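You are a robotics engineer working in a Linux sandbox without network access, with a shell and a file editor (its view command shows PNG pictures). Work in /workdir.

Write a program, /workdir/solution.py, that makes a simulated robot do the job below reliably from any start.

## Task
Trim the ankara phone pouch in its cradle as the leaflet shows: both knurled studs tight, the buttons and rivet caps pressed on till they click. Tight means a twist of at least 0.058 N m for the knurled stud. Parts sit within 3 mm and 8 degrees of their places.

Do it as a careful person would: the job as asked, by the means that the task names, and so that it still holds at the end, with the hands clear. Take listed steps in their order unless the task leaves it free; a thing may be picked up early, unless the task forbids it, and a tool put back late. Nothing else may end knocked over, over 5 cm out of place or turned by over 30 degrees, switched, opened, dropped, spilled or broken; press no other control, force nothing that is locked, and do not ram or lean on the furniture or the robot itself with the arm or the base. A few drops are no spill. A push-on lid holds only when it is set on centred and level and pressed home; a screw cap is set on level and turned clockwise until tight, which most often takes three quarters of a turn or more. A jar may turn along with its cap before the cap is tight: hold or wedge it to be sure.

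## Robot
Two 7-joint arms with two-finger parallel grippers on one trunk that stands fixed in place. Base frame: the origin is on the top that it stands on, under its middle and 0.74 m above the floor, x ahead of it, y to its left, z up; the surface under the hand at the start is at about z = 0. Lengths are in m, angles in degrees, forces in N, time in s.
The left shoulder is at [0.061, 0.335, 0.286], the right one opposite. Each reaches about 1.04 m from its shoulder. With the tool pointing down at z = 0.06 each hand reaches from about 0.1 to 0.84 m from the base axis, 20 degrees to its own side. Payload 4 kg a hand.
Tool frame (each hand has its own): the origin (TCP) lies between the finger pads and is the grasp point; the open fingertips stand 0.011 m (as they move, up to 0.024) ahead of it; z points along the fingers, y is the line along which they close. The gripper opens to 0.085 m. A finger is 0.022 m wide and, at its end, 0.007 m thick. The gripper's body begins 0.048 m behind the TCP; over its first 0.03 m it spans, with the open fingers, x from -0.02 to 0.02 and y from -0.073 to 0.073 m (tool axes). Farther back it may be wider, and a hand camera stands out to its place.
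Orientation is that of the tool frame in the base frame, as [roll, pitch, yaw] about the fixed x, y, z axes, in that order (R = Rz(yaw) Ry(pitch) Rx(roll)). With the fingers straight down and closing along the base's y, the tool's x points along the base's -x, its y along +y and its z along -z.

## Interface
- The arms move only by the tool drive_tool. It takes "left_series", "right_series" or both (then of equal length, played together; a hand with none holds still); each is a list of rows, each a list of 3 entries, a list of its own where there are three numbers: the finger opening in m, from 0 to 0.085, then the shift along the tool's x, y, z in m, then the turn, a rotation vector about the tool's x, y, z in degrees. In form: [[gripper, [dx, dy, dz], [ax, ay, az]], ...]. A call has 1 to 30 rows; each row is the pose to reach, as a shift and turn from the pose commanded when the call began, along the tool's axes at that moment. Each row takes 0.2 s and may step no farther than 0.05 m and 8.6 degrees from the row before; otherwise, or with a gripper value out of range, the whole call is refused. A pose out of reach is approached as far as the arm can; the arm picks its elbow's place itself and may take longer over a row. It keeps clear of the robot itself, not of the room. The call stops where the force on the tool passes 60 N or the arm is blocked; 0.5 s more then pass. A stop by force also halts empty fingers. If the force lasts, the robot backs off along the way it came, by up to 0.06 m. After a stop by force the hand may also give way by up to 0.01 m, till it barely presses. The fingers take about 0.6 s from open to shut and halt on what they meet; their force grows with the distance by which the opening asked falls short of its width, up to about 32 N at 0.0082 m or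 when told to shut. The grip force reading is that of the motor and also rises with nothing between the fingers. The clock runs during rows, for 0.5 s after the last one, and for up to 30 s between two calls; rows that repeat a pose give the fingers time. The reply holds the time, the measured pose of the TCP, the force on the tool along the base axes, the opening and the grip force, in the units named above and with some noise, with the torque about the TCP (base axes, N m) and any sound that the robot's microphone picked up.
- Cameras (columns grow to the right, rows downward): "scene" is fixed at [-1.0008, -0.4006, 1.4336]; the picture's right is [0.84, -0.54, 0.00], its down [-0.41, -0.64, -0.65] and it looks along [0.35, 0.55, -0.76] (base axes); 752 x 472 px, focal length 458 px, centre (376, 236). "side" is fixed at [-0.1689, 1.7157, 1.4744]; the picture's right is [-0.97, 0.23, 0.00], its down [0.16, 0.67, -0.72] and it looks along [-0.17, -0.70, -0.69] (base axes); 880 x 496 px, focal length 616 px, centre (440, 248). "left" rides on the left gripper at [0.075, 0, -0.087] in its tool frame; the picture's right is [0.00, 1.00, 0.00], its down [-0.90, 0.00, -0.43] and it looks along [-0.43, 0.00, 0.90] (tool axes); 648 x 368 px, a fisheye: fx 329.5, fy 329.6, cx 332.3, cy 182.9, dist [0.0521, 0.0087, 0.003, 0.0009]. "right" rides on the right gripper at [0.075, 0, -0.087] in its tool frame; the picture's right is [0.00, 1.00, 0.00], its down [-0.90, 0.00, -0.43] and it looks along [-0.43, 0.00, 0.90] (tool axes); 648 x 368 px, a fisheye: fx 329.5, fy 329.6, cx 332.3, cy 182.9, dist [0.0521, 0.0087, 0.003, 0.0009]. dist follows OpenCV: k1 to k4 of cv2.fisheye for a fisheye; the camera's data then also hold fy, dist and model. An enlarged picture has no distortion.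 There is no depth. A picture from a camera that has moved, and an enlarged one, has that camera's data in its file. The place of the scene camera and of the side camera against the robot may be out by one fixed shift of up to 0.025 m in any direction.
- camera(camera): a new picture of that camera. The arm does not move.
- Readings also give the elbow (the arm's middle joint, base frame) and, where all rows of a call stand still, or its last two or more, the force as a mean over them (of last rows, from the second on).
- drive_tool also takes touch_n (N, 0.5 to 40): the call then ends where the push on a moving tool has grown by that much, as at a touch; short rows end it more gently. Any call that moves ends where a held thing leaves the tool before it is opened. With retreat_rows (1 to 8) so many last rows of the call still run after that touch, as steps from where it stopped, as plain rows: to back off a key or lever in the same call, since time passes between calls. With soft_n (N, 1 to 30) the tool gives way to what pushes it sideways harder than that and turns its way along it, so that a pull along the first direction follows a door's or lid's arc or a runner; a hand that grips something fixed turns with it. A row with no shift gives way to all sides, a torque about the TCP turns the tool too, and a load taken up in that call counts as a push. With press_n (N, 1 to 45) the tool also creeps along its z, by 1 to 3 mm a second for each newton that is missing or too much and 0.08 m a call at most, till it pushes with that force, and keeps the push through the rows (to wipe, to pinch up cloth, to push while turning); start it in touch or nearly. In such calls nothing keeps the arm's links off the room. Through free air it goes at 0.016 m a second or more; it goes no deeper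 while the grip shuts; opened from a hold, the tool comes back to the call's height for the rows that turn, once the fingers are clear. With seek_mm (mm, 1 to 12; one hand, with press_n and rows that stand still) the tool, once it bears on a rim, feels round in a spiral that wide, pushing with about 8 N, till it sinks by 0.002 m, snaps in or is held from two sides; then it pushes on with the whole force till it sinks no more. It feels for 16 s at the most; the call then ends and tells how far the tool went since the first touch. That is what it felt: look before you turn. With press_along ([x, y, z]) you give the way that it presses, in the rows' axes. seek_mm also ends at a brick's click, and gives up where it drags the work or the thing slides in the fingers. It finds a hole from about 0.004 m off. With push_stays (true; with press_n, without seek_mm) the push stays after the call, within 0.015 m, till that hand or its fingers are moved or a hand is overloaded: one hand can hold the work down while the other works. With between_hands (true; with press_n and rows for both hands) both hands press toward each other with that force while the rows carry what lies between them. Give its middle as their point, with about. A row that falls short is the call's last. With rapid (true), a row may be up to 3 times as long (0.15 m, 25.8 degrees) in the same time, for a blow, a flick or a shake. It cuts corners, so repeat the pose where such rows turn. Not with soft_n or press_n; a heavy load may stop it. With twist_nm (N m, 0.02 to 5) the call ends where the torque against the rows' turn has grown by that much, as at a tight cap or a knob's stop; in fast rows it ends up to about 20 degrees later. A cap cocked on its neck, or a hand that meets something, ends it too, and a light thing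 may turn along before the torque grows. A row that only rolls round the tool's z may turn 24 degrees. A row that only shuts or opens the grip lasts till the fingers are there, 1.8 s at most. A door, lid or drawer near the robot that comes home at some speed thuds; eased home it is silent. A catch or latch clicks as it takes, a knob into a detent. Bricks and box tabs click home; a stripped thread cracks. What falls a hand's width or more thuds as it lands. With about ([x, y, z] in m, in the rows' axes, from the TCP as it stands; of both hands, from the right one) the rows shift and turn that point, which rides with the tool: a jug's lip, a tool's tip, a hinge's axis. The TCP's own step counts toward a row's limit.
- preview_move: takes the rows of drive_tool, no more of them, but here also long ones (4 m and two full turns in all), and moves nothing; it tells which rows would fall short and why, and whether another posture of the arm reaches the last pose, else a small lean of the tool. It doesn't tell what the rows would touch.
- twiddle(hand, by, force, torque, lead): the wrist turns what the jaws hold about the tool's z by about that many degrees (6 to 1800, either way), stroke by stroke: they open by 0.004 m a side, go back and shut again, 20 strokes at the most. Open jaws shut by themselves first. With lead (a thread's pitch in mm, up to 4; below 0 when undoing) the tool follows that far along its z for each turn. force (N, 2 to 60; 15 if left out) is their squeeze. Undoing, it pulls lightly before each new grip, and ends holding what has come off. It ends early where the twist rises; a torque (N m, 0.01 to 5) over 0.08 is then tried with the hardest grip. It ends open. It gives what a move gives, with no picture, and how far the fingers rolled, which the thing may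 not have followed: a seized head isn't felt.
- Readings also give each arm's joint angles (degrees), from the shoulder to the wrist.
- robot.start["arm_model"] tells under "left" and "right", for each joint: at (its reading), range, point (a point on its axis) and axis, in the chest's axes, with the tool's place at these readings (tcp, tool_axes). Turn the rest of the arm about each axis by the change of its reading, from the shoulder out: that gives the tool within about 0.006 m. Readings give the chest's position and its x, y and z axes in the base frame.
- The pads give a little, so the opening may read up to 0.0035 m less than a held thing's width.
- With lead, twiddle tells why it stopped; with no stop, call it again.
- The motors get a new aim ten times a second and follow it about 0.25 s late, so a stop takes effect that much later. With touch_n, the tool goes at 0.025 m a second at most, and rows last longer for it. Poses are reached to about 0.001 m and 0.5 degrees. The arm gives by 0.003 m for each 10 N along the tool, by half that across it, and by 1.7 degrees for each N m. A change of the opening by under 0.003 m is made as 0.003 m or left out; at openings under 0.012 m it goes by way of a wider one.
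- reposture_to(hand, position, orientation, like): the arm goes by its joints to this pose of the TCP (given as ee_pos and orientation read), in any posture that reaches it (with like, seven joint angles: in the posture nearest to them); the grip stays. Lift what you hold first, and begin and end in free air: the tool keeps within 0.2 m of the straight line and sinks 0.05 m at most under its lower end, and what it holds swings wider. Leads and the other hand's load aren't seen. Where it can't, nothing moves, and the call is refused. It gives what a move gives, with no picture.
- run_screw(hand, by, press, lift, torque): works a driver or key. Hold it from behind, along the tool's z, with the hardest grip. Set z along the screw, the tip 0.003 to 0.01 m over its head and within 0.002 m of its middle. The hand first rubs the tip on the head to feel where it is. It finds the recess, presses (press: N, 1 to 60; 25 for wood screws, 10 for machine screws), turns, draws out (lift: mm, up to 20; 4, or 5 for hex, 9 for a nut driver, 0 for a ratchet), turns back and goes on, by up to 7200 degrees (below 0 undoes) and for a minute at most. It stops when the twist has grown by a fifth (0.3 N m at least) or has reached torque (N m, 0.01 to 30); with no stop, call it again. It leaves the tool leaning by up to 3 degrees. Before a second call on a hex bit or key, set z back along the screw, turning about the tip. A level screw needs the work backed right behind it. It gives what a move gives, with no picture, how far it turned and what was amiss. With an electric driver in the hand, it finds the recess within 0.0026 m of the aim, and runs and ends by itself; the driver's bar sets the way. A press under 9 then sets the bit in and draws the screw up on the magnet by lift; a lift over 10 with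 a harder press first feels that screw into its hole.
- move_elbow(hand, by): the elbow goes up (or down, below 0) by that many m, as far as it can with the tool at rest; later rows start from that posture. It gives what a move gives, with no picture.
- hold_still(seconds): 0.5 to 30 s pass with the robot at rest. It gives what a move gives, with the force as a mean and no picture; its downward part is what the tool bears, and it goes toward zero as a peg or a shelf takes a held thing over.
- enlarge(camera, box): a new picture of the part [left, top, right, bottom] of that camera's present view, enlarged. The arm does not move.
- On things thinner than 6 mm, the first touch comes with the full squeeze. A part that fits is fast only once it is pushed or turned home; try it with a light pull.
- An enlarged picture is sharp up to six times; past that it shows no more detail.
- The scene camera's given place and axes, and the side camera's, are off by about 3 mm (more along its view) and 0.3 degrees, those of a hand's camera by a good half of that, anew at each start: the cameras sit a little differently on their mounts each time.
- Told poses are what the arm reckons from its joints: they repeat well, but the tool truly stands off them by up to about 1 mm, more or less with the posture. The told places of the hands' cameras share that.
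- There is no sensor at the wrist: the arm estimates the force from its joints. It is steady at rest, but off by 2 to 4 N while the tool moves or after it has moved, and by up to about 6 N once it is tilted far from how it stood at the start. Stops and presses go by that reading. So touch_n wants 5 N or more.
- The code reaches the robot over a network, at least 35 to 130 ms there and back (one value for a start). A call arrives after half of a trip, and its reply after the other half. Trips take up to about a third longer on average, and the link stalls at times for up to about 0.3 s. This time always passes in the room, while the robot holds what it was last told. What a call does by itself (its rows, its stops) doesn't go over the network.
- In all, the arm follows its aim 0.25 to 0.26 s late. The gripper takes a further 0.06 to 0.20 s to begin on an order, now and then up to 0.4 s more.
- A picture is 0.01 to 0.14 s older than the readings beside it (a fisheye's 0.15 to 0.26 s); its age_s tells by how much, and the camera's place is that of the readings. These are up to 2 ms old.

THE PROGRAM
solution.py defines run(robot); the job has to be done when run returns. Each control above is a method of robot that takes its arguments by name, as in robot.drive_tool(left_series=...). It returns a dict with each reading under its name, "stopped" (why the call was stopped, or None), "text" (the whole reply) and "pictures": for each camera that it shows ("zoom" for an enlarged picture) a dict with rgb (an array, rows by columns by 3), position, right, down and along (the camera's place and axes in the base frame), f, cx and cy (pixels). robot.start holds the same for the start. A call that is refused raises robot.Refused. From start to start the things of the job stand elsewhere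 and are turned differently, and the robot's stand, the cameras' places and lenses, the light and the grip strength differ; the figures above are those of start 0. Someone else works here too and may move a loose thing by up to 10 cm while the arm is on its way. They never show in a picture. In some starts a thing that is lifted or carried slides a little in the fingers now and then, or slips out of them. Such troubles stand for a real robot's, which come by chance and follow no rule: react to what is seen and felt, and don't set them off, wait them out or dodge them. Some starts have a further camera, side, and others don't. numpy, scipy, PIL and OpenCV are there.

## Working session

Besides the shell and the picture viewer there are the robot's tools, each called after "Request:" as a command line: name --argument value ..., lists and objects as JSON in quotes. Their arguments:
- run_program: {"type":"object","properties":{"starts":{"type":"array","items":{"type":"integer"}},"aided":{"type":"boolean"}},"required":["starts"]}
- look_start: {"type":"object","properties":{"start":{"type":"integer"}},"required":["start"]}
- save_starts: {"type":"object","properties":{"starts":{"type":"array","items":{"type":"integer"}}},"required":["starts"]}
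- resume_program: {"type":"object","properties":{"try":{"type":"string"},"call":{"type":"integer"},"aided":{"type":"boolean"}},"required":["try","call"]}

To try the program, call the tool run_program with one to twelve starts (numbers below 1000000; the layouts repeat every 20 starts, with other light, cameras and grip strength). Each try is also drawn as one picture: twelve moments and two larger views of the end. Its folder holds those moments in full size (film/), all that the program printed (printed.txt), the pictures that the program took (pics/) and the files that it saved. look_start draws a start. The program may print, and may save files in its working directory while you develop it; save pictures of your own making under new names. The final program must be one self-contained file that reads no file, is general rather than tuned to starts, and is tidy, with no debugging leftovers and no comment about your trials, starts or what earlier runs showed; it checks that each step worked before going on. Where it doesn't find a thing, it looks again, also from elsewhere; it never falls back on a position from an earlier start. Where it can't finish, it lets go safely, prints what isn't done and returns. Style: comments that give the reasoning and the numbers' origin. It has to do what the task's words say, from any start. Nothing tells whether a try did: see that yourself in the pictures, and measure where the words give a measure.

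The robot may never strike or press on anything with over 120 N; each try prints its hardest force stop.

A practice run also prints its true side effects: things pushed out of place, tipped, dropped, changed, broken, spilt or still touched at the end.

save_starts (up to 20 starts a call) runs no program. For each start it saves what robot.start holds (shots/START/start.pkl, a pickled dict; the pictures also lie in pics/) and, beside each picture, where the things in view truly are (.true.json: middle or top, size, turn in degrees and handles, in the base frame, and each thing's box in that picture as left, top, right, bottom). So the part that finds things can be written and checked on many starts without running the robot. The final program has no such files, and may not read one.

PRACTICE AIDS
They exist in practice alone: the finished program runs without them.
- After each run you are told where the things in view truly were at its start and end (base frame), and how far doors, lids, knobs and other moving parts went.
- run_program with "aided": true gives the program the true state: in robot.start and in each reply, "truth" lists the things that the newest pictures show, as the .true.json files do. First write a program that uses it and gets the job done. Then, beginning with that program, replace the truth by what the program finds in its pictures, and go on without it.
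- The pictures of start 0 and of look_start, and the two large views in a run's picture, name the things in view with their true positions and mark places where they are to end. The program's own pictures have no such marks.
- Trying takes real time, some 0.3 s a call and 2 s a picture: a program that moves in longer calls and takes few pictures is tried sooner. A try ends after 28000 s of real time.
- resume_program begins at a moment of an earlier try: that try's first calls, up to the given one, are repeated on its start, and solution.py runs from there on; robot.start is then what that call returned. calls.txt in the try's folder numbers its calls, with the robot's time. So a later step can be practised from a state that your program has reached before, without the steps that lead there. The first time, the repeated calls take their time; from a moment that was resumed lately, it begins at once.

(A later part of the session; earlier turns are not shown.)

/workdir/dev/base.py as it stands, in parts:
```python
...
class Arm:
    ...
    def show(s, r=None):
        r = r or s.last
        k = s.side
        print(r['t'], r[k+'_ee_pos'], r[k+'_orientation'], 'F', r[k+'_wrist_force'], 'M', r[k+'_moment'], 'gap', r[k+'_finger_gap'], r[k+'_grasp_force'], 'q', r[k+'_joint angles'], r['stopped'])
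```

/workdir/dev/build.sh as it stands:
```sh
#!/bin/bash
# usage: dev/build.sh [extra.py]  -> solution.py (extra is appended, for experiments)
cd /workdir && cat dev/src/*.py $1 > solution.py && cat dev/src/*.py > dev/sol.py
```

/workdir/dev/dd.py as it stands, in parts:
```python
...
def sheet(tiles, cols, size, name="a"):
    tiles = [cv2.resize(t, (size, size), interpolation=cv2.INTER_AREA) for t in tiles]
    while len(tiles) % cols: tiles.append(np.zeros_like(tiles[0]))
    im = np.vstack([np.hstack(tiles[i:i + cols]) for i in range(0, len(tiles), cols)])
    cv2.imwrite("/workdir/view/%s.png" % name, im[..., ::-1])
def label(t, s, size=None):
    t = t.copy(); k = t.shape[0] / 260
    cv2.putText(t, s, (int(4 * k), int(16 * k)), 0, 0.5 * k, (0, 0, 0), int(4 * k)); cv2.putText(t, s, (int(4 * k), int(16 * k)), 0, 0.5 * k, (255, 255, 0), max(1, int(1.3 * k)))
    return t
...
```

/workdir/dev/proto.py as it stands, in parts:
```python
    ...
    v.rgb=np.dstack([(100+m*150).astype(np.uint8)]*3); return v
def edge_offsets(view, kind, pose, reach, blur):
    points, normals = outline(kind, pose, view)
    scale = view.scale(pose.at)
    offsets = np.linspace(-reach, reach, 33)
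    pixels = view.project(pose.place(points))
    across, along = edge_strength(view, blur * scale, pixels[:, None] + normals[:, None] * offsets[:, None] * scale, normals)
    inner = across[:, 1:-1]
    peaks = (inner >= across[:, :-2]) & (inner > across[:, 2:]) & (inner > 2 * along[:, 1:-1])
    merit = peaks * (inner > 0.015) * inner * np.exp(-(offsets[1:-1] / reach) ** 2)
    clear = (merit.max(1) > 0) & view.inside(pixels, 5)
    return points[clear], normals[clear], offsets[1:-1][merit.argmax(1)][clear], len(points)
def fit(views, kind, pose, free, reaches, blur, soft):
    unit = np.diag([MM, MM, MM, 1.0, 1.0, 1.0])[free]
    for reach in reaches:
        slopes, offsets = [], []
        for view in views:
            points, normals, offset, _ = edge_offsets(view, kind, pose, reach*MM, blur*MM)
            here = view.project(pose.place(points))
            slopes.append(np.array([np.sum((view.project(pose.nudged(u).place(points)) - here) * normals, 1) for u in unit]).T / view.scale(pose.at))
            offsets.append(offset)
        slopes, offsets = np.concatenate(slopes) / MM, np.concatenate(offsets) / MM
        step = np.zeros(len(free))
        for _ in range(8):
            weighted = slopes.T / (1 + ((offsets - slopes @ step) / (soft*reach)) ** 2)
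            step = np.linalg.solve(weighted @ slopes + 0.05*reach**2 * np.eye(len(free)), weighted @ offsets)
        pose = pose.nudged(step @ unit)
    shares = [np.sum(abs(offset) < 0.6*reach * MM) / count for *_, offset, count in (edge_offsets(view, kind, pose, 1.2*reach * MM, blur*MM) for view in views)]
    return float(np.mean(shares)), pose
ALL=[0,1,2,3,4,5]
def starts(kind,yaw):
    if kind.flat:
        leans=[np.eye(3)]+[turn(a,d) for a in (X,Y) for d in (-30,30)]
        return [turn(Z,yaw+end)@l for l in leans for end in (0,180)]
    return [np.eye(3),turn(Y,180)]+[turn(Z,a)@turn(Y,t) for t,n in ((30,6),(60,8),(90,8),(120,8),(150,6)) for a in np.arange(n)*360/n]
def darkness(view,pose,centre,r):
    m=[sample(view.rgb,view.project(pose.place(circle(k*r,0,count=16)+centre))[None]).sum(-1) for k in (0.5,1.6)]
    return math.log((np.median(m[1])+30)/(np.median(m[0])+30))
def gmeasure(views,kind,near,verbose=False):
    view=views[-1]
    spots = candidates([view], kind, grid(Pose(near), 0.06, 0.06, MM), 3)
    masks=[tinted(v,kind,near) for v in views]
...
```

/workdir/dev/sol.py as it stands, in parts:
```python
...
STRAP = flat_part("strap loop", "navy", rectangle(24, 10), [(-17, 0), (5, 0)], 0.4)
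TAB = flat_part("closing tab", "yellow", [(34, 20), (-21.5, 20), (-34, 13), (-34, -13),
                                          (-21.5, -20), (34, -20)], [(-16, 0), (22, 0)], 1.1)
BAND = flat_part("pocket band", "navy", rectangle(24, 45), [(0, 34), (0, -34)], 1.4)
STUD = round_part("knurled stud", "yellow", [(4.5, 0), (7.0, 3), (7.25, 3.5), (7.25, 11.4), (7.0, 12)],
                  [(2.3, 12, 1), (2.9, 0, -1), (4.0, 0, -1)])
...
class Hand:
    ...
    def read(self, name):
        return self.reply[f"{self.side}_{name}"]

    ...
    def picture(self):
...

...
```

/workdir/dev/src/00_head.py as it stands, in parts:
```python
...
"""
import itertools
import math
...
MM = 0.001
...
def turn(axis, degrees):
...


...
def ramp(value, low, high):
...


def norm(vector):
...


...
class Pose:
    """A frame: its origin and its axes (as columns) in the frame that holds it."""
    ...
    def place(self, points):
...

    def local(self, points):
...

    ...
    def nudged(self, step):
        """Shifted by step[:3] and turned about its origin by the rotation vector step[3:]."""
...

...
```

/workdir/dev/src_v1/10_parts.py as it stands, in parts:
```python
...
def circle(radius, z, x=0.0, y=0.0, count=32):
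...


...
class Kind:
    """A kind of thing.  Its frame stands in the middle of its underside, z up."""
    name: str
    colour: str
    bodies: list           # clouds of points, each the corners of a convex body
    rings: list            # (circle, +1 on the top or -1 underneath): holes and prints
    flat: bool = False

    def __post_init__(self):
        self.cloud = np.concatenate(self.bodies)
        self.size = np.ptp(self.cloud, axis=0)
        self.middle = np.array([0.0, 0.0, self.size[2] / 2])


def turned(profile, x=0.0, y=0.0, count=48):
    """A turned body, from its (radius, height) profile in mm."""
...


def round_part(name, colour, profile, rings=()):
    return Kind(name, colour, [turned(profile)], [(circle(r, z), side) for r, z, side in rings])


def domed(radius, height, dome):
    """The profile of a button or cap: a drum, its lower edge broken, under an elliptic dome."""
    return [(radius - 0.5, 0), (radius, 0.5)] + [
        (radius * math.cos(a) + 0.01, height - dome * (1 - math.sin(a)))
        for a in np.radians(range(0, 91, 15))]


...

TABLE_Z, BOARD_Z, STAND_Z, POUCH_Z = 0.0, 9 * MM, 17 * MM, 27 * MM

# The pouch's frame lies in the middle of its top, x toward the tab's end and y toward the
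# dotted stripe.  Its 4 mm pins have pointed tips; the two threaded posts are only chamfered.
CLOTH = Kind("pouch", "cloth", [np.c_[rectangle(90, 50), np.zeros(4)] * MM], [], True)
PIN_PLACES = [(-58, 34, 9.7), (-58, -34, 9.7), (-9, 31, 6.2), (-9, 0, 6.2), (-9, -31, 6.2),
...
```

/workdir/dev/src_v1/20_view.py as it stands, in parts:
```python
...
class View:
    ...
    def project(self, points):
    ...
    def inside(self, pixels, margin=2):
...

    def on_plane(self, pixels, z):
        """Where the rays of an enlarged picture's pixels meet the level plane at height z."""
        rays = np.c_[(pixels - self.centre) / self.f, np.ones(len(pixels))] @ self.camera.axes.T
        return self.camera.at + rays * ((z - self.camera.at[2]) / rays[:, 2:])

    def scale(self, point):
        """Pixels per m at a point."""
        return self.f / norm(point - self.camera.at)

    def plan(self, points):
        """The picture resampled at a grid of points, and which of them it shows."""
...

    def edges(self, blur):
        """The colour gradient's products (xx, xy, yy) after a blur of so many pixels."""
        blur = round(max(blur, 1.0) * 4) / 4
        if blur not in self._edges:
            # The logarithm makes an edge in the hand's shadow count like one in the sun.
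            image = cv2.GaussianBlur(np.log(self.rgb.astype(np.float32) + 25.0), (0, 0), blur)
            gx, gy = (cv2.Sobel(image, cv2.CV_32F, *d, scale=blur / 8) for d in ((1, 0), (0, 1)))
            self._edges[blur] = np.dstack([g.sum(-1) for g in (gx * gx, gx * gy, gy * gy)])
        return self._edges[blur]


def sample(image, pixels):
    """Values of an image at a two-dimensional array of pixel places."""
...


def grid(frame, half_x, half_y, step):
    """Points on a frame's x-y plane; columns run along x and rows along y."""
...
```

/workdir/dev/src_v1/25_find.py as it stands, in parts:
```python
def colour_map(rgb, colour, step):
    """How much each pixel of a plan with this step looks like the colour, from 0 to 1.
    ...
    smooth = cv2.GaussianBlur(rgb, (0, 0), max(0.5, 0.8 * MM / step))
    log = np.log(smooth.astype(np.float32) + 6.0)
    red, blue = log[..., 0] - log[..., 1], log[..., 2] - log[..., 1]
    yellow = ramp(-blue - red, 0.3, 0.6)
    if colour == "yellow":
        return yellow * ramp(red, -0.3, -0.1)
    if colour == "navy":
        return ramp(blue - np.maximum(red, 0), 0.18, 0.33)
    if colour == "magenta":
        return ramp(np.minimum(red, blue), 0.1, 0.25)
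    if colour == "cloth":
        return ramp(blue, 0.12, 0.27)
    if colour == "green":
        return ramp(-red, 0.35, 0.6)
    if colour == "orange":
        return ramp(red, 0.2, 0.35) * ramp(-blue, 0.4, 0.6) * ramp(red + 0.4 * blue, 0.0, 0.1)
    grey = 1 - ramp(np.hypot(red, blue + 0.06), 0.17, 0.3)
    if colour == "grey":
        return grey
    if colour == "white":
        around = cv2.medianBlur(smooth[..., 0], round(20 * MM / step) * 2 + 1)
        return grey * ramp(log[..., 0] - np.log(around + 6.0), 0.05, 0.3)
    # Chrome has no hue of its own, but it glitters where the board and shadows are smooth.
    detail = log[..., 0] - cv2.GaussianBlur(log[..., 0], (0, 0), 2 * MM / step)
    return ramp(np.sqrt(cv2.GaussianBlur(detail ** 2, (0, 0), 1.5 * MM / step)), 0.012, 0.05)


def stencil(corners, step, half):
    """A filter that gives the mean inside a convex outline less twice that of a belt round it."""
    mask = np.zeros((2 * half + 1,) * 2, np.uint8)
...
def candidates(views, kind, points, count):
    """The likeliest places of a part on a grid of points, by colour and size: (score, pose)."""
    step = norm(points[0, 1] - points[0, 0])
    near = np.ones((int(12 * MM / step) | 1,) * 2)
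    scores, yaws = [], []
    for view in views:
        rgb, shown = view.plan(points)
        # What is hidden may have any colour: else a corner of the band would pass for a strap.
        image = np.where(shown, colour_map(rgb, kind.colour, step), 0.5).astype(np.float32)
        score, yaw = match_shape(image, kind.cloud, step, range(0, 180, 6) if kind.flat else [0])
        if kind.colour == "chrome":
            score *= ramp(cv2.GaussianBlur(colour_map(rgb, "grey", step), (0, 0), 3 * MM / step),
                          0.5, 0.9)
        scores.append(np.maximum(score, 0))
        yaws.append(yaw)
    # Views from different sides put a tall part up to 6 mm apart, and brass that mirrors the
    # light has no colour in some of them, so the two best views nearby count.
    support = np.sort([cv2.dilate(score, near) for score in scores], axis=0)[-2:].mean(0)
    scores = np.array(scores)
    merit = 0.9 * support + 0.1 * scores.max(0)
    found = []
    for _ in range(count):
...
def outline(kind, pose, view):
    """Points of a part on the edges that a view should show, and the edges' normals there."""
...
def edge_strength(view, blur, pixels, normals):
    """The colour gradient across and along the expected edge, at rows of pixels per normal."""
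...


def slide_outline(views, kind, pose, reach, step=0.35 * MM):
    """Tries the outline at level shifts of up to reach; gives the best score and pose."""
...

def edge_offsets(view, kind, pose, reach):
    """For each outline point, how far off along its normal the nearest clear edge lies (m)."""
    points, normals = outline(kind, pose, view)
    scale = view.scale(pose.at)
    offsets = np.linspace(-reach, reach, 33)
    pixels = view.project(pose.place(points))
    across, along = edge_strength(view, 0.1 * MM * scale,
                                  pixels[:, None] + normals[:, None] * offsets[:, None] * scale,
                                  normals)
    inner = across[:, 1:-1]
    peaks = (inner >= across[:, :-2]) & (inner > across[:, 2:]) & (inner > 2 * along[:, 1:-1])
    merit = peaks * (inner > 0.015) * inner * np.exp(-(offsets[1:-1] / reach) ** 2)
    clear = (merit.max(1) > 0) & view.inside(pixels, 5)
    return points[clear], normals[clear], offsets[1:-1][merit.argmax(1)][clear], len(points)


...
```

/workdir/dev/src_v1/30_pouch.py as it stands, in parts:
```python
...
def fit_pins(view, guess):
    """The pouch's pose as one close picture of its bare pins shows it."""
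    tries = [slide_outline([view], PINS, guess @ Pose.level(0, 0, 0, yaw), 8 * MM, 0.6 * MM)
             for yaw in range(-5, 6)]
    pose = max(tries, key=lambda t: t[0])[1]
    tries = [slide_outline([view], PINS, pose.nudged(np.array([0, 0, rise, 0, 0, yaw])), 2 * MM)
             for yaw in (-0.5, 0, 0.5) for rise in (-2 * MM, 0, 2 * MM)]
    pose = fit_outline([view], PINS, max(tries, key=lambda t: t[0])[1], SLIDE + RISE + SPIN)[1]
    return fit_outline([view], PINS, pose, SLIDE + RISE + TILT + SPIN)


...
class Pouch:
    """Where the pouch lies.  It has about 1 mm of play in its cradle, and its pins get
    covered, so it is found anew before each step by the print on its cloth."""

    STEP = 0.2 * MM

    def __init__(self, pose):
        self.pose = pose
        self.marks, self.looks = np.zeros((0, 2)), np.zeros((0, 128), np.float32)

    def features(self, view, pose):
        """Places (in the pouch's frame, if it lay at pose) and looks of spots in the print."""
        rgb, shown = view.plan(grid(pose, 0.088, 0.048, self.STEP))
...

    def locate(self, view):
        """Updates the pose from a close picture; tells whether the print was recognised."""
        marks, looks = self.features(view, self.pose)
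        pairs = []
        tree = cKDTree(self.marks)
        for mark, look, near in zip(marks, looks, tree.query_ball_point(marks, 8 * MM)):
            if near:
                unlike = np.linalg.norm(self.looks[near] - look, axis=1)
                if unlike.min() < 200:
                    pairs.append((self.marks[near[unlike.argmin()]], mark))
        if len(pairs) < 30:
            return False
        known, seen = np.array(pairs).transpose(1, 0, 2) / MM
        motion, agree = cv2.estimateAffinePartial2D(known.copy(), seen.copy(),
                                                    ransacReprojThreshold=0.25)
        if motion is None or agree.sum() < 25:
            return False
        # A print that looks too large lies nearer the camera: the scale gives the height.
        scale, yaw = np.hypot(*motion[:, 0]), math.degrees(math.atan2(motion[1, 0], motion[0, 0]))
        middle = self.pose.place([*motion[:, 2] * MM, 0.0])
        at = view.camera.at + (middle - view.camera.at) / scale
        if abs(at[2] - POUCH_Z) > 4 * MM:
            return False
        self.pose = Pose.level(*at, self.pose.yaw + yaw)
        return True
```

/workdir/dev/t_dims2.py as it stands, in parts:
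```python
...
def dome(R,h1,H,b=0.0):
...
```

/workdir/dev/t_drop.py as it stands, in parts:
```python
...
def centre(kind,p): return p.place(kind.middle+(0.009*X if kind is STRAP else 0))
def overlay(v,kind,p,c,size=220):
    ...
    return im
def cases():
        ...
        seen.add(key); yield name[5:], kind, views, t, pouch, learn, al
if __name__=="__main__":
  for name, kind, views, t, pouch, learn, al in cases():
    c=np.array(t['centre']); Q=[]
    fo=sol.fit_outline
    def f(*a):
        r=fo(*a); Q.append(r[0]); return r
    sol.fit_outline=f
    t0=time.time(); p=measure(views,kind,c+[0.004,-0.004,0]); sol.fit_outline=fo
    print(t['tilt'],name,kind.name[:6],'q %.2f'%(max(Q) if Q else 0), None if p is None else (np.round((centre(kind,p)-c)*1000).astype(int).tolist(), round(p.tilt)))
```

```bash
cd /workdir; python3 - <<'E'
p='dev/src/25_find.py'; s=open(p).read()
a=s.index('def edge_offsets'); 
s=s[:a]+'''def edge_offsets(view, kind, pose, reach, blur):
    """For each outline point, how far off along its normal the nearest clear edge lies (m)."""
    points, normals = outline(kind, pose, view)
    scale = view.scale(pose.at)
    offsets = np.linspace(-reach, reach, 33)
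    pixels = view.project(pose.place(points))
    across, along = edge_strength(view, blur * scale,
                                  pixels[:, None] + normals[:, None] * offsets[:, None] * scale,
                                  normals)
    inner = across[:, 1:-1]
    peaks = (inner >= across[:, :-2]) & (inner > across[:, 2:]) & (inner > 2 * along[:, 1:-1])
    merit = peaks * (inner > 0.015) * inner * np.exp(-(offsets[1:-1] / reach) ** 2)
    clear = (merit.max(1) > 0) & view.inside(pixels, 5)
    return points[clear], normals[clear], offsets[1:-1][merit.argmax(1)][clear], len(points)


SLIDE, SPIN = [0, 1], [5]          # components of a step as Pose.nudged takes it
RISE, TILT = [2], [3, 4]
FREE = SLIDE + RISE + TILT + SPIN
SEEN = 0.4                         # an outline with this share on edges is the part's


def fit_outline(views, kind, pose, free, coarse=1):
    """Draws an outline onto the edges within about coarse mm; gives the share of it that then
    lies on one, and its pose."""
    unit = np.diag([MM, MM, MM, 1.0, 1.0, 1.0])[free]
    size, blur = coarse * MM, min(coarse, 5) * 0.1 * MM
    for reach in (0.9, 0.7, 0.5, 0.5):
        slopes, offsets = [], []
        for view in views:
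            points, normals, offset, _ = edge_offsets(view, kind, pose, reach * size, blur)
            here = view.project(pose.place(points))
            slopes.append(np.array([np.sum((view.project(pose.nudged(u).place(points)) - here)
                                           * normals, 1) for u in unit]).T / view.scale(pose.at))
            offsets.append(offset)
        slopes, offsets = np.concatenate(slopes) / size, np.concatenate(offsets) / size
        step = np.zeros(len(free))
        for _ in range(8):
            weighted = slopes.T / (1 + ((offsets - slopes @ step) / 0.15) ** 2)
            step = np.linalg.solve(weighted @ slopes + 0.01 * np.eye(len(free)), weighted @ offsets)
        pose = pose.nudged(step @ unit)
    shares = [np.sum(abs(offset) < 0.3 * size) / count for *_, offset, count
              in (edge_offsets(view, kind, pose, 0.6 * size, blur) for view in views)]
    return float(min(shares)), pose


def centred(kind, axes, middle):
    return Pose(middle - axes @ kind.middle, axes)


def underside(kind, pose):
    return float(pose.place(kind.cloud)[:, 2].min())


def along_sight(view, point, z):
    """The point at height z on a view's line of sight to a point."""
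    ray = point - view.camera.at
    return view.camera.at + ray * (z - view.camera.at[2]) / ray[2]


def resting_fits(views, kind, spot):
    """Fits of a part that lies squarely on one of the known levels, near a spot of its colour."""
    if kind.flat:
        attitudes = [turn(Z, spot.yaw + end + off) for end in (0, 180) for off in (-3, -1.5, 0, 1.5, 3)]
    else:
        attitudes = [np.eye(3), turn(Y, 180)] + [turn(Z, a) @ turn(Y, 90) for a in range(0, 360, 15)]
    tries = []
    for axes, level in itertools.product(attitudes, LEVELS):
        height = -((kind.cloud - kind.middle) @ axes[2]).min()
        pose = centred(kind, axes, along_sight(views[-1], spot.at, level + height))
        tries.append(slide_outline(views, kind, pose, 5 * MM, 0.5 * MM))
    fits = []
    for _, pose in sorted(tries, key=lambda t: -t[0])[:8]:
        spin = SPIN if kind.flat or abs(pose.tilt - 90) < 45 else []
        pose = slide_outline(views, kind, pose, MM, 0.25 * MM)[1]
        pose = fit_outline(views, kind, pose, SLIDE + spin)[1]
        # The cameras tell heights to about 1 mm, so the height is free for the verdict.
        fits.append((fit_outline(views, kind, pose, SLIDE + RISE + spin)[0], pose))
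    return fits


def leaning_fits(views, plain, kind, spot):
    """Fits of a part in any attitude: first to the patch of its colour, then to its edges."""
    if kind.flat:
        attitudes = [turn(Z, spot.yaw) @ turn(axis, 30) for axis in (0 * X, X, -X, Y, -Y)]
    else:
        attitudes = [np.eye(3)] + [turn(Z, a) @ turn(Y, tilt)
                                   for tilt in (35, 70) for a in range(0, 360, 45)]
    patches = [view.patches(kind.colour, spot.at) for view in plain]
    tries = []
    for axes, z in itertools.product(attitudes, (0.008, 0.022, 0.036)):
        pose = centred(kind, axes, along_sight(views[-1], spot.at, z))
        for coarse in (4 + kind.size.max() / (10 * MM), 5, 2):
            share, pose = fit_outline(patches, kind, pose, FREE, coarse)
        tries.append((share, pose))
    fits = []
    for _, pose in sorted(tries, key=lambda t: -t[0])[:12]:
        # A patch of colour hardly tells the two ends of a part apart.
        for axes in (pose.axes, pose.axes @ turn(Z if kind.flat else Y, 180)):
            twin = fit_outline(views, kind, centred(kind, axes, pose.place(kind.middle)), FREE, 2)[1]
            fits.append(fit_outline(views, kind, twin, FREE))
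    return fits


def hole_verdict(views, kind, pose):
    """From -1 to 1: whether the hole under a button or cap is dark where it ought to show."""
    verdicts = []
    for view in views:
        sight = pose.local(view.camera.at)
        if kind.snaps and sight[2] < -0.25 * norm(sight):
            hole, face = (np.median(sample(view.rgb, view.project(pose.place(circle(r, 0)))[None]).sum(-1))
                          for r in (1.2, 4.0))
            verdicts.append(2 * ramp(math.log((face + 30) / (hole + 30)), 0.1, 0.5) - 1)
    return float(np.mean(verdicts)) if verdicts else 0.0


def measure(views, plain, kind, near):
    """A loose part's pose from close views of two sides, or None if it is not near there.

    plain holds the same views with what is known to have the part's colour painted out.
    """
    spots = candidates(plain[-1:], kind, grid(Pose(near), 0.06, 0.06, MM), 3)
    for score, spot in sorted(spots, key=lambda s: norm(s[1].at - near)):
        if score < 0.15 or norm(spot.at - near) > 0.04:
            continue
        # A free fit catches more stray edges than a bound one, most of all on metal, whose
        # sides mirror the ground.  So it has to be clearly better.
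        fits = [(share, 0.25 if kind.metal else 0.12, pose) for share, pose in resting_fits(views, kind, spot)]
        fits += [(share, 0.0, pose) for share, pose in leaning_fits(views, plain, kind, spot)]
        fits = [(share + bonus + 0.2 * hole_verdict(views, kind, pose), pose)
                for share, bonus, pose in fits if share > SEEN]
        if fits:
            return max(fits, key=lambda fit: fit[0])[1]
    return None
'''
s=s.replace('''    if colour == "grey":
        return grey
    if colour == "white":
        around = cv2.medianBlur(smooth[..., 0], round(20 * MM / step) * 2 + 1)
        return grey * ramp(log[..., 0] - np.log(around + 6.0), 0.05, 0.3)
    # Chrome has no hue of its own, but it glitters where the board and shadows are smooth.
    detail = log[..., 0] - cv2.GaussianBlur(log[..., 0], (0, 0), 2 * MM / step)
    return ramp(np.sqrt(cv2.GaussianBlur(detail ** 2, (0, 0), 1.5 * MM / step)), 0.012, 0.05)
''','''    around = cv2.medianBlur(smooth[..., 0], round(20 * MM / step) * 2 + 1)
    bright = ramp(log[..., 0] - np.log(around + 6.0), 0.05, 0.3)
    if colour == "white":
        return grey * bright
    # Chrome has no hue of its own, but it glitters where the board and shadows are smooth.
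    detail = log[..., 0] - cv2.GaussianBlur(log[..., 0], (0, 0), 2 * MM / step)
    glitter = ramp(np.sqrt(cv2.GaussianBlur(detail ** 2, (0, 0), 1.5 * MM / step)), 0.012, 0.05)
    return ramp(cv2.GaussianBlur(grey, (0, 0), 1.5 * MM / step), 0.5, 0.9) * np.maximum(glitter, bright)
''')
s=s.replace('''        if kind.colour == "chrome":
            score *= ramp(cv2.GaussianBlur(colour_map(rgb, "grey", step), (0, 0), 3 * MM / step),
                          0.5, 0.9)
''','')
s=s.replace('''    if colour == "magenta":
        return ramp(np.minimum(red, blue), 0.1, 0.25)
''','')
open(p,'w').write(s)

p='dev/src/10_parts.py'; s=open(p).read()
s=s.replace('''    flat: bool = False

''','''    flat: bool = False
    metal: bool = False
    snaps: bool = False    # it is pressed onto its pin

''')
s=s.replace('''def round_part(name, colour, profile, rings=()):
    return Kind(name, colour, [turned(profile)], [(circle(r, z), side) for r, z, side in rings])


def domed(radius, height, dome):
    """The profile of a button or cap: a drum, its lower edge broken, under an elliptic dome."""
    return [(radius - 0.5, 0), (radius, 0.5)] + [
        (radius * math.cos(a) + 0.01, height - dome * (1 - math.sin(a)))
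        for a in np.radians(range(0, 91, 15))]
''','''def domed_part(name, colour, radius, height, dome):
    """A button or cap: a drum, its lower edge broken, under an elliptic dome."""
    profile = [(radius - 0.5, 0), (radius, 0.5)] + [
        (radius * math.cos(a) + 0.01, height - dome * (1 - math.sin(a)))
        for a in np.radians(range(0, 91, 15))]
    return Kind(name, colour, [turned(profile)], [(circle(2.5, 0), -1)],
                metal=colour == "chrome", snaps=True)
''')
a=s.index('STUD = '); b=s.index('TABLE_Z, BOARD_Z')
s=s[:a]+'''STUD = Kind("knurled stud", "yellow", [turned([(4.5, 0), (7.0, 3), (7.25, 3.5), (7.25, 11.4), (7.0, 12)])],
            [(circle(2.3, 12), 1), (circle(2.9, 0), -1), (circle(4.0, 0), -1)], metal=True)
LARGE = domed_part("large button", "navy", 13.5, 11, 3)
WHITE, ORANGE, GREEN = (domed_part(colour + " button", colour, 10.5, 10, 3)
                        for colour in ("white", "orange", "green"))
CAP = domed_part("rivet cap", "chrome", 7, 8.4, 4.8)

'''+s[b:]
s=s.replace('''27 * MM

# The pouch's''','''27 * MM
LEVELS = TABLE_Z, BOARD_Z, STAND_Z, POUCH_Z, POUCH_Z + 4 * MM

# The pouch's''')
open(p,'w').write(s)

p='dev/src/20_view.py'; s=open(p).read()
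a=s.index('    def on_plane'); b=s.index('    def scale')
s=s[:a]+s[b:]
s=s.replace('''    def edges(self, blur):''','''    def showing(self, rgb):
        """The same view with another picture."""
        view = copy.copy(self)
        view.rgb, view._edges = rgb, {}
        return view

    def patches(self, colour, point):
        """The same view, light where it has a colour and dark elsewhere."""
        shrink = 1 / (self.scale(point) * 0.4 * MM)
        small = cv2.resize(self.rgb, None, fx=shrink, fy=shrink, interpolation=cv2.INTER_AREA)
        likeness = cv2.resize(colour_map(small, colour, 0.4 * MM), self.rgb.shape[1::-1])
        return self.showing(np.dstack([100 + 150 * likeness] * 3).astype(np.uint8))

    def edges(self, blur):''')
open(p,'w').write(s)
p='dev/src/00_head.py'; s=open(p).read()
s=s.replace('import itertools','import copy\nimport itertools')
open(p,'w').write(s)
p='dev/src/30_pouch.py'; s=open(p).read()
s=s.replace('SLIDE + RISE + TILT + SPIN','FREE')
open(p,'w').write(s)
E
dev/build.sh; python3 - <<'E'
p='/workdir/dev/t_drop.py'; s=open(p).read()
s=s[:s.index('if __name__')]+'''if __name__=="__main__":
    T=[];R=[]
    for i,(name, kind, views, t, pouch, learn, al) in enumerate(cases()):
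        if i%2!=int(sys.argv[1]) or (len(sys.argv)>2 and not any(a in kind.name or a==name for a in sys.argv[2:])): continue
        c=np.array(t['centre']); t0=time.time(); Q={}
        for fn in ('resting_fits','leaning_fits'):
            def w(*a,f=globals()[fn],fn=fn):
                r=f(*a); Q[fn]=r; return r
            setattr(sol,fn,w)
        plain=views
        if hasattr(Pouch,'without_print'):
            P=Pouch(pouch)
            for v,q in learn: P.learn(v,q)
            plain=[P.without_print(v) for v in views]
        p=measure(views,plain,kind,c+[0.004,-0.004,0])
        q=" ".join("%.2f"%max(x[0] for x in r) for r in Q.values())
        bad=p is None or norm(centre(kind,p)-c)>0.0045 or abs(p.tilt-t['tilt'])>8 and not (kind.flat and t['tilt']==180)
        print("%d %s %s %s "%(t['tilt'],name,kind.name[:5],q)+("None" if p is None else "%s t%d"%(np.round((centre(kind,p)-c)*1000).astype(int).tolist(),round(p.tilt)))+" %.0fs"%(time.time()-t0)+(" BAD" if bad else ""))
        if bad: T.append(label(overlay(views[-1],kind,p,c,300),"%s t%d/%d"%(name,t['tilt'],p.tilt if p else -1)))
    if T: sheet(T,5,300,'d'+sys.argv[1])
'''
open(p,'w').write(s)
E
cat > dev/td.sh <<'E'
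cd /workdir; export OMP_NUM_THREADS=1 OPENBLAS_NUM_THREADS=1
(python3 dev/t_drop.py 0 "$@" > /tmp/f.txt &  python3 dev/t_drop.py 1 "$@" > /tmp/r.txt; wait); cat /tmp/f.txt /tmp/r.txt | sort -n | awk '{printf "%s | ", $0; if (NR%3==0) print ""}'
E
bash dev/td.sh
```

```text
0 1.14 rivet  None 0s BAD | 0 1.17 knurl 0.63 0.50 [-1, -1, 0] t0 2s | 0 1.6 rivet 0.62 0.75 [-1, -2, 0] t0 2s | 
0 1.7 knurl 0.63 0.50 [0, -1, 0] t0 3s | 0 2.11 knurl 0.59 0.51 [1, 2, 0] t0 2s | 0 2.12 pocke 0.52 0.55 [0, 2, 0] t0 1s | 
0 2.6 rivet 0.74 0.48 [0, 1, 0] t0 2s | 0 2.7 orang 0.94 0.93 [1, 1, 0] t0 2s | 0 2.8 large 0.94 0.95 [-2, 2, -5] t0 2s BAD | 
0 4.11 white 0.93 0.94 [0, 1, 0] t0 2s | 0 4.8 rivet 0.63 0.81 [2, -1, -1] t90 2s BAD | 0 4.9 rivet 0.64 0.40 [1, -1, 0] t0 2s | 
0 7.10 white 0.88 0.94 [4, 0, 4] t0 2s BAD | 0 7.11 closi 0.84 0.84 [2, -1, 0] t0 1s | 0 7.16 large 0.95 0.96 [2, 2, 6] t0 2s BAD | 
0 7.6 rivet 0.57 0.71 [2, -1, 0] t0 2s | 0 7.7 strap 0.74 0.49 [0, 0, 0] t0 1s | 0 8.10 closi 0.82 0.81 [-2, 1, 0] t0 1s | 
0 8.11 white 0.92 0.75 [-2, 0, 0] t0 2s | 0 8.6 rivet 0.62 0.70 [2, 0, 7] t90 2s BAD | 0 8.8 pocke 0.55 0.46 [-1, 0, 0] t0 1s | 
0 8.9 knurl 0.67 0.69 [0, -2, 0] t0 2s | 0 9.10 rivet 0.68 0.73 [0, 1, -1] t90 2s BAD | 0 9.7 orang 0.97 0.96 [0, 1, 0] t0 2s | 
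0 9.8 strap 0.72 0.72 [0, -1, 0] t0 1s | 7 2.13 strap 0.62 0.91 [0, -1, -1] t8 1s | 9 1.11 closi 0.42 0.88 [0, -2, 0] t8 1s | 
11 8.7 strap 0.42 0.96 [-1, -2, 0] t11 1s | 14 8.16 large 0.58 0.88 [-2, 1, 0] t15 2s | 16 4.13 pocke 0.28 0.47 [1, -1, -2] t15 1s | 
16 7.13 pocke 0.30 0.49 [1, 0, -3] t18 1s | 17 1.8 pocke 0.30 0.35 None 1s BAD | 20 8.15 strap 0.40 0.87 [0, -2, -1] t20 1s | 
21 1.10 strap 0.60 0.92 [0, -1, -1] t21 2s | 22 4.7 closi 0.28 0.79 [1, -2, 0] t22 1s | 23 4.6 large 0.38 0.78 [0, 1, 0] t23 2s | 
24 8.14 orang 0.63 0.99 [-2, 0, 1] t25 2s | 25 2.9 white 0.56 0.65 [-1, 0, -4] t0 2s BAD | 29 1.15 orang 0.79 0.99 [0, -1, 1] t27 2s | 
30 7.8 green 0.48 0.89 [2, -1, 0] t29 2s | 30 9.14 large 0.40 0.77 [1, 1, 0] t32 2s | 30 9.15 green 0.52 0.90 [1, 1, 1] t31 2s | 
35 2.10 green 0.60 0.71 [0, -2, -1] t18 2s BAD | 35 9.6 strap 0.31 0.83 [0, -1, -1] t35 1s | 36 2.14 closi 0.35 0.45 [3, -1, 4] t27 1s BAD | 
37 2.16 strap 0.26 0.26 None 2s BAD | 38 1.16 green 0.56 0.88 [1, -1, 0] t36 2s | 40 9.11 pocke 0.22 0.57 [0, 1, 0] t42 1s | 
90 7.15 knurl 0.68 0.54 [0, 0, 0] t90 2s | 90 8.17 knurl 0.70 0.62 [0, -2, 0] t90 2s | 90 9.12 rivet 0.58 0.35 [-1, 1, 0] t90 2s | 
90 9.9 knurl 0.71 0.75 [0, -1, 0] t90 2s | 132 1.13 white 0.44 0.83 [1, 0, 1] t134 2s | 146 4.15 green 0.48 0.82 [0, 2, 0] t146 2s | 
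171 1.12 large 0.59 0.84 [0, -2, -1] t172 2s | 171 8.12 rivet 0.77 0.36 [-2, -1, -1] t180 2s BAD | 180 1.9 strap 0.83 0.80 [1, -1, 0] t0 2s | 
180 4.10 strap 0.73 0.70 [1, 1, 0] t0 1s | 180 4.14 orang 0.99 1.00 [3, -2, 0] t180 2s | 180 7.12 knurl 0.62 0.47 [1, 0, 0] t180 2s | 
180 7.14 orang 1.00 1.00 [3, 0, 0] t180 2s | 180 8.13 green 0.94 0.97 [-2, -1, 0] t180 2s | 180 9.13 white 0.91 0.94 [0, 1, 0] t180 2s | 
```

```bash
cd /workdir; python3 - <<'E'
p='dev/src/25_find.py'; s=open(p).read()
s=s.replace('''        # The cameras tell heights to about 1 mm, so the height is free for the verdict.
        fits.append((fit_outline(views, kind, pose, SLIDE + RISE + spin)[0], pose))
''','''        # The cameras tell heights to 1 or 2 mm, so the height is free for the verdict.
        share, free = fit_outline(views, kind, pose, SLIDE + RISE + spin)
        if abs(free.at[2] - pose.at[2]) < 3 * MM:
            fits.append((share - 15 * abs(free.at[2] - pose.at[2]), pose))
''')
s=s.replace('''            hole, face = (np.median(sample(view.rgb, view.project(pose.place(circle(r, 0)))[None]).sum(-1))
                          for r in (1.2, 4.0))
            verdicts.append(2 * ramp(math.log((face + 30) / (hole + 30)), 0.1, 0.5) - 1)
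''','''            hole, face = (sample(view.rgb, view.project(pose.place(circle(r, 0)))[None]).sum(-1) + 30
                          for r in (1.5, 3.6))
            verdicts.append(2 * ramp(np.percentile(np.log(face / hole), 25), 0.0, 0.3) - 1)
''')
s=s.replace('''        fits = [(share, 0.25 if kind.metal else 0.12, pose) for share, pose in resting_fits(views, kind, spot)]
''','''        fits = [(share, (0.25 if kind.metal else 0.12) - 0.08 * (abs(pose.tilt - 90) < 45), pose)
                for share, pose in resting_fits(views, kind, spot)]
''')
open(p,'w').write(s)

p='dev/src/30_pouch.py'; s=open(p).read()
a=s.index('    STEP = 0.2')
b=s.index('    def locate')
s=s[:a]+'''    STEP, HALF = 0.2 * MM, (0.089, 0.049)

    def __init__(self, pose):
        self.pose = pose
        self.marks, self.looks = np.zeros((0, 2)), np.zeros((0, 128), np.float32)
        self.prints = []

    def pattern(self, view, pose):
        """The print seen from above, if the pouch lay at pose, with the light evened out."""
        rgb, shown = view.plan(grid(pose, *self.HALF, self.STEP))
        log = np.log(rgb[..., 0].astype(np.float32) + 15.0)
        return (log - cv2.GaussianBlur(log, (0, 0), 15)) * shown, shown

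    def features(self, view, pose):
        """Places in the pouch's frame and looks of spots in the print."""
        pattern, shown = self.pattern(view, pose)
        spots, looks = cv2.SIFT_create(2500).detectAndCompute(
            np.clip(128 + 110 * pattern, 0, 255).astype(np.uint8),
            cv2.erode(shown.astype(np.uint8), np.ones((15, 15))))
        if not spots:
            return np.zeros((0, 2)), np.zeros((0, 128), np.float32)
        return np.array([spot.pt for spot in spots]) * self.STEP - self.HALF, looks

    def learn(self, view, pose):
        marks, looks = self.features(view, pose)
        self.marks, self.looks = np.r_[self.marks, marks], np.r_[self.looks, looks]
        self.prints.append(self.pattern(view, pose)[0])

    def without_print(self, view):
        """The view with the bare print painted grey, which leaves what lies on the pouch.
        The band and the large button are of the same cloth as the pouch's stripe."""
        twin = copy.copy(self)
        if not twin.locate(view):
            return view
        seen, known = (cv2.GaussianBlur(image, (0, 0), 2.5) for image in
                       (self.pattern(view, twin.pose)[0], np.median(self.prints, axis=0)))
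        both, a, b = (cv2.GaussianBlur(product, (0, 0), 1.6 * MM / self.STEP)
                      for product in (seen * known, seen ** 2, known ** 2))
        bare = (both > 0.6 * np.sqrt(a * b)).astype(np.uint8)
        # The match fades about 1.5 mm before what covers the print.
        bare = cv2.dilate(cv2.morphologyEx(bare, cv2.MORPH_OPEN, np.ones((15, 15))), np.ones((11, 11)))
        pixels = view.project(grid(twin.pose, *self.HALF, self.STEP)[bare > 0]).round().astype(int)
        mask = np.zeros(view.rgb.shape[:2], np.uint8)
        mask[tuple(pixels[view.inside(pixels)].T[::-1])] = 1
        return view.painted(cv2.dilate(mask, np.ones((5, 5))))

'''+s[b:]
open(p,'w').write(s)
p='dev/src/20_view.py'; s=open(p).read()
s=s.replace('''    def patches(self''','''    def painted(self, mask):
        """The same view with the masked pixels in a dark teal, which no part has."""
        return self.showing(np.where(mask[..., None], np.uint8([40, 55, 52]), self.rgb))

    def patches(self''')
open(p,'w').write(s)
E
dev/build.sh; bash dev/td.sh | tr '|' '\n' | grep "BAD\|rivet\| 7.7 " | paste - - -; cat > /tmp/t.py <<'E'
import sys; sys.path.insert(0,'/workdir/dev')
from t_drop import *
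T=[]
for name, kind, views, t, pouch, learn, al in cases():
    if name in ('1.8','7.7','4.6','9.11','2.10','7.6','4.7','2.16','7.13','8.15'):
        P=Pouch(pouch)
        for v,q in learn: P.learn(v,q)
        T.append(label(P.without_print(views[-1]).rgb,name))
sheet(T,5,300)
E
python3 /tmp/t.py
```

```text
0 1.14 rivet  None 1s BAD 	 0 1.6 rivet 0.61 0.75 [-1, -2, 0] t0 4s 	0 2.6 rivet 0.72 0.48 [0, 1, 0] t0 3s 
 0 4.8 rivet 0.63 0.81 [0, -1, 0] t34 4s BAD 	 0 4.9 rivet 0.64 0.40 [1, -1, 0] t0 4s 	0 7.6 rivet 0.58 0.74 [2, -1, 0] t0 4s 
 0 7.7 strap 0.73 0.45 [0, 0, 0] t0 3s 	 0 8.6 rivet 0.63 0.67 [-2, 0, 0] t0 4s 	 0 9.10 rivet 0.67 0.73 [0, 1, -1] t90 4s BAD 
 17 1.8 pocke 0.28 0.36 None 3s BAD 	 25 2.9 white 0.55 0.65 [-1, 0, -4] t0 4s BAD 	35 2.10 green 0.56 0.69 [0, -1, -1] t53 4s BAD 
 36 2.14 closi 0.33 0.42 [3, -1, 4] t27 3s BAD 	37 2.16 strap 0.24 0.26 None 3s BAD 	 90 9.12 rivet 0.57 0.35 [0, 3, 0] t90 4s 
 132 1.13 white 0.43 0.83 [-1, 0, 2] t46 4s BAD 	 171 8.12 rivet 0.76 0.36 [-2, -1, -1] t180 4s BAD 	
```

View /workdir/view/a.png

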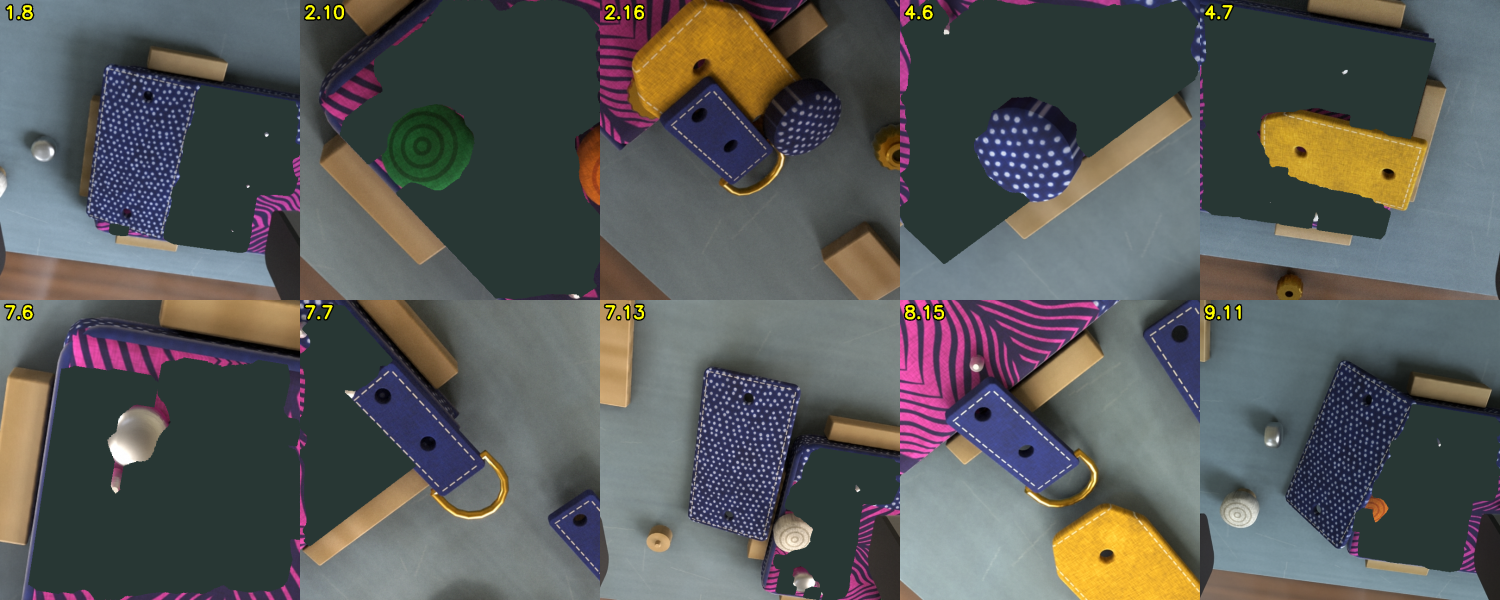

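```bash
cd /workdir; python3 - <<'E'
p='dev/src/30_pouch.py'; s=open(p).read()
s=s.replace("np.median(self.prints, axis=0)","self.print")
s=s.replace("        self.prints = []\n","        self.print = 0.0\n")
s=s.replace("self.prints.append(self.pattern(view, pose)[0])","self.print = self.print + self.pattern(view, pose)[0]")
s=s.replace('''        bare = (both > 0.6 * np.sqrt(a * b)).astype(np.uint8)
        # The match fades about 1.5 mm before what covers the print.
        bare = cv2.dilate(cv2.morphologyEx(bare, cv2.MORPH_OPEN, np.ones((15, 15))), np.ones((11, 11)))
''','''        bare = cv2.morphologyEx((both > 0.6 * np.sqrt(a * b)).astype(np.uint8), cv2.MORPH_OPEN,
                                np.ones((15, 15)))
''')
open(p,'w').write(s)
p='dev/t_drop.py'; s=open(p).read()
s=s.replace("if hasattr(Pouch,'without_print'):","if kind.colour=='navy':")
open(p,'w').write(s)
E
dev/build.sh; bash dev/td.sh | tr '|' '\n' | grep "BAD\|rivet\|pocke" | paste - - -
cat > /tmp/t.py <<'E'
import sys; sys.path.insert(0,'/workdir/dev')
from t_drop import *
KEY={STRAP:'strap loop',TAB:'tab',BAND:'band',STUD:'stud',LARGE:'large',WHITE:'white cov',ORANGE:'orange cov',GREEN:'green cov',CAP:'rivet'}
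T=[]
for i,(name, kind, views, t, pouch, learn, al) in enumerate(cases()):
    if i%2!=int(sys.argv[1]): continue
    c=np.array(t['centre'])
    P=Pouch(pouch)
    for v,q in learn: P.learn(v,q)
    navy=[P.without_print(v) for v in views]
    for k in KEY:
        Q={}
        for fn in ('resting_fits','leaning_fits'):
            def w(*a,f=globals()[fn],fn=fn):
                r=f(*a); Q[fn]=r; return r
            setattr(sol,fn,w)
        if k is kind: continue
        p=measure(views,navy if k.colour=='navy' else views,k,c)
        if p is not None and min([norm(centre(k,p)-u['centre']) for u in al if KEY[k] in u['name']]+[1])>0.008:
            print(name,kind.name[:5],'as',k.name[:6]," ".join("%.2f"%max([x[0] for x in r]+[0]) for r in Q.values()),'t%d'%p.tilt,'z%d'%(underside(k,p)*1000))
E
export OMP_NUM_THREADS=1; (python3 /tmp/t.py 0 > /tmp/f.txt & python3 /tmp/t.py 1 > /tmp/r.txt; wait); cat /tmp/f.txt /tmp/r.txt | sort -k4 | paste - - -
```

```text
0 1.14 rivet  None 0s BAD 	 0 1.6 rivet 0.61 0.75 [-1, -2, 0] t0 2s 	 0 2.12 pocke 0.52 0.55 [0, 2, 0] t0 3s 
0 2.6 rivet 0.72 0.48 [0, 1, 0] t0 2s 	 0 4.8 rivet 0.63 0.81 [0, -1, 0] t34 2s BAD 	 0 4.9 rivet 0.64 0.40 [1, -1, 0] t0 2s 
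0 7.6 rivet 0.56 0.71 [2, -1, 0] t0 2s 	 0 8.6 rivet 0.61 0.70 [-2, 0, 0] t0 2s 	 0 8.8 pocke 0.55 0.46 [-1, 0, 0] t0 3s 
 0 9.10 rivet 0.67 0.73 [0, 1, -1] t90 2s BAD 	 16 4.13 pocke 0.28 0.47 [1, -1, -2] t15 3s 	16 7.13 pocke 0.28 0.51 [1, 0, -3] t18 3s 
 17 1.8 pocke 0.28 0.37 None 3s BAD 	 25 2.9 white 0.55 0.65 [-1, 0, -4] t0 2s BAD 	35 2.10 green 0.59 0.71 [0, -2, -1] t18 2s BAD 
 36 2.14 closi 0.35 0.45 [3, -1, 4] t27 1s BAD 	37 2.16 strap 0.24 0.26 None 3s BAD 	 40 9.11 pocke 0.23 0.58 [0, 1, 0] t42 3s 
 90 9.12 rivet 0.57 0.35 [0, 3, 0] t90 2s 	 132 1.13 white 0.43 0.83 [-1, 0, 2] t46 2s BAD 	 171 8.12 rivet 0.76 0.36 [-2, -1, -1] t180 2s BAD 
8.7 strap as knurle 0.29 0.41 t111 z13	4.7 closi as knurle 0.33 0.41 t121 z35	2.13 strap as knurle 0.36 0.46 t111 z10
2.16 strap as knurle 0.37 0.42 t78 z18	1.12 large as knurle 0.37 0.51 t56 z7	8.16 large as knurle 0.41 0.49 t89 z0
2.14 closi as knurle 0.44 0.43 t89 z8	7.16 large as knurle 0.45 0.48 t89 z16	1.11 closi as knurle 0.46 0.50 t89 z9
2.8 large as knurle 0.54 0.52 t89 z16	8.15 strap as large  0.27 0.49 t73 z27	7.14 orang as large  0.28 0.49 t122 z10
8.7 strap as large  0.31 0.44 t47 z4	1.10 strap as large  0.32 0.51 t114 z3	9.6 strap as large  0.34 0.45 t112 z-4
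1.11 closi as large  0.37 0.52 t71 z-1	7.12 knurl as large  0.39 0.47 t52 z10	2.13 strap as large  0.39 0.48 t73 z1
2.16 strap as large  0.39 0.48 t79 z33	1.9 strap as large  0.41 0.37 t89 z0	4.10 strap as large  0.41 0.40 t89 z0
9.8 strap as large  0.43 0.47 t89 z0	9.8 strap as pocket 0.20 0.43 t41 z-15	1.9 strap as rivet  0.31 0.43 t77 z32
7.14 orang as rivet  0.37 0.44 t112 z17	8.10 closi as rivet  0.38 0.45 t114 z20	9.9 knurl as rivet  0.41 0.45 t89 z30
9.6 strap as rivet  0.41 0.47 t89 z8	1.7 knurl as rivet  0.42 0.22 t89 z17	2.13 strap as rivet  0.42 0.41 t89 z31
2.14 closi as rivet  0.42 0.41 t89 z8	1.15 orang as rivet  0.44 0.52 t61 z9	8.9 knurl as rivet  0.45 0.43 t89 z0
8.15 strap as rivet  0.45 0.52 t89 z9	1.10 strap as rivet  0.46 0.46 t89 z17	8.7 strap as rivet  0.46 0.52 t89 z9
1.16 green as rivet  0.48 0.50 t89 z0	8.17 knurl as rivet  0.50 0.43 t89 z8	2.10 green as rivet  0.50 0.44 t89 z0
1.17 knurl as rivet  0.52 0.22 t89 z8	7.12 knurl as rivet  0.52 0.54 t89 z30	7.10 white as rivet  0.60 0.55 t0 z31
8.11 white as rivet  0.61 0.57 t0 z31	4.11 white as rivet  0.66 0.57 t0 z31	9.13 white as rivet  0.70 0.59 t180 z27
7.14 orang as strap  0.29 0.40 t13 z7	1.11 closi as strap  0.36 0.44 t25 z7	9.10 rivet as strap  0.46 0.42 t0 z16
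4.7 closi as white  0.25 0.48 t125 z1	1.9 strap as white  0.29 0.51 t72 z2	1.6 rivet as white  0.34 0.41 t40 z3
1.11 closi as white  0.34 0.50 t77 z14	9.10 rivet as white  0.37 0.42 t53 z16	2.13 strap as white  0.38 0.43 t67 z6
1.17 knurl as white  0.39 0.44 t92 z4	8.12 rivet as white  0.40 0.42 t50 z-14	1.7 knurl as white  0.46 0.49 t89 z9
4.9 rivet as white  0.50 0.53 t37 z0	2.6 rivet as white  0.52 0.40 t89 z0	
```

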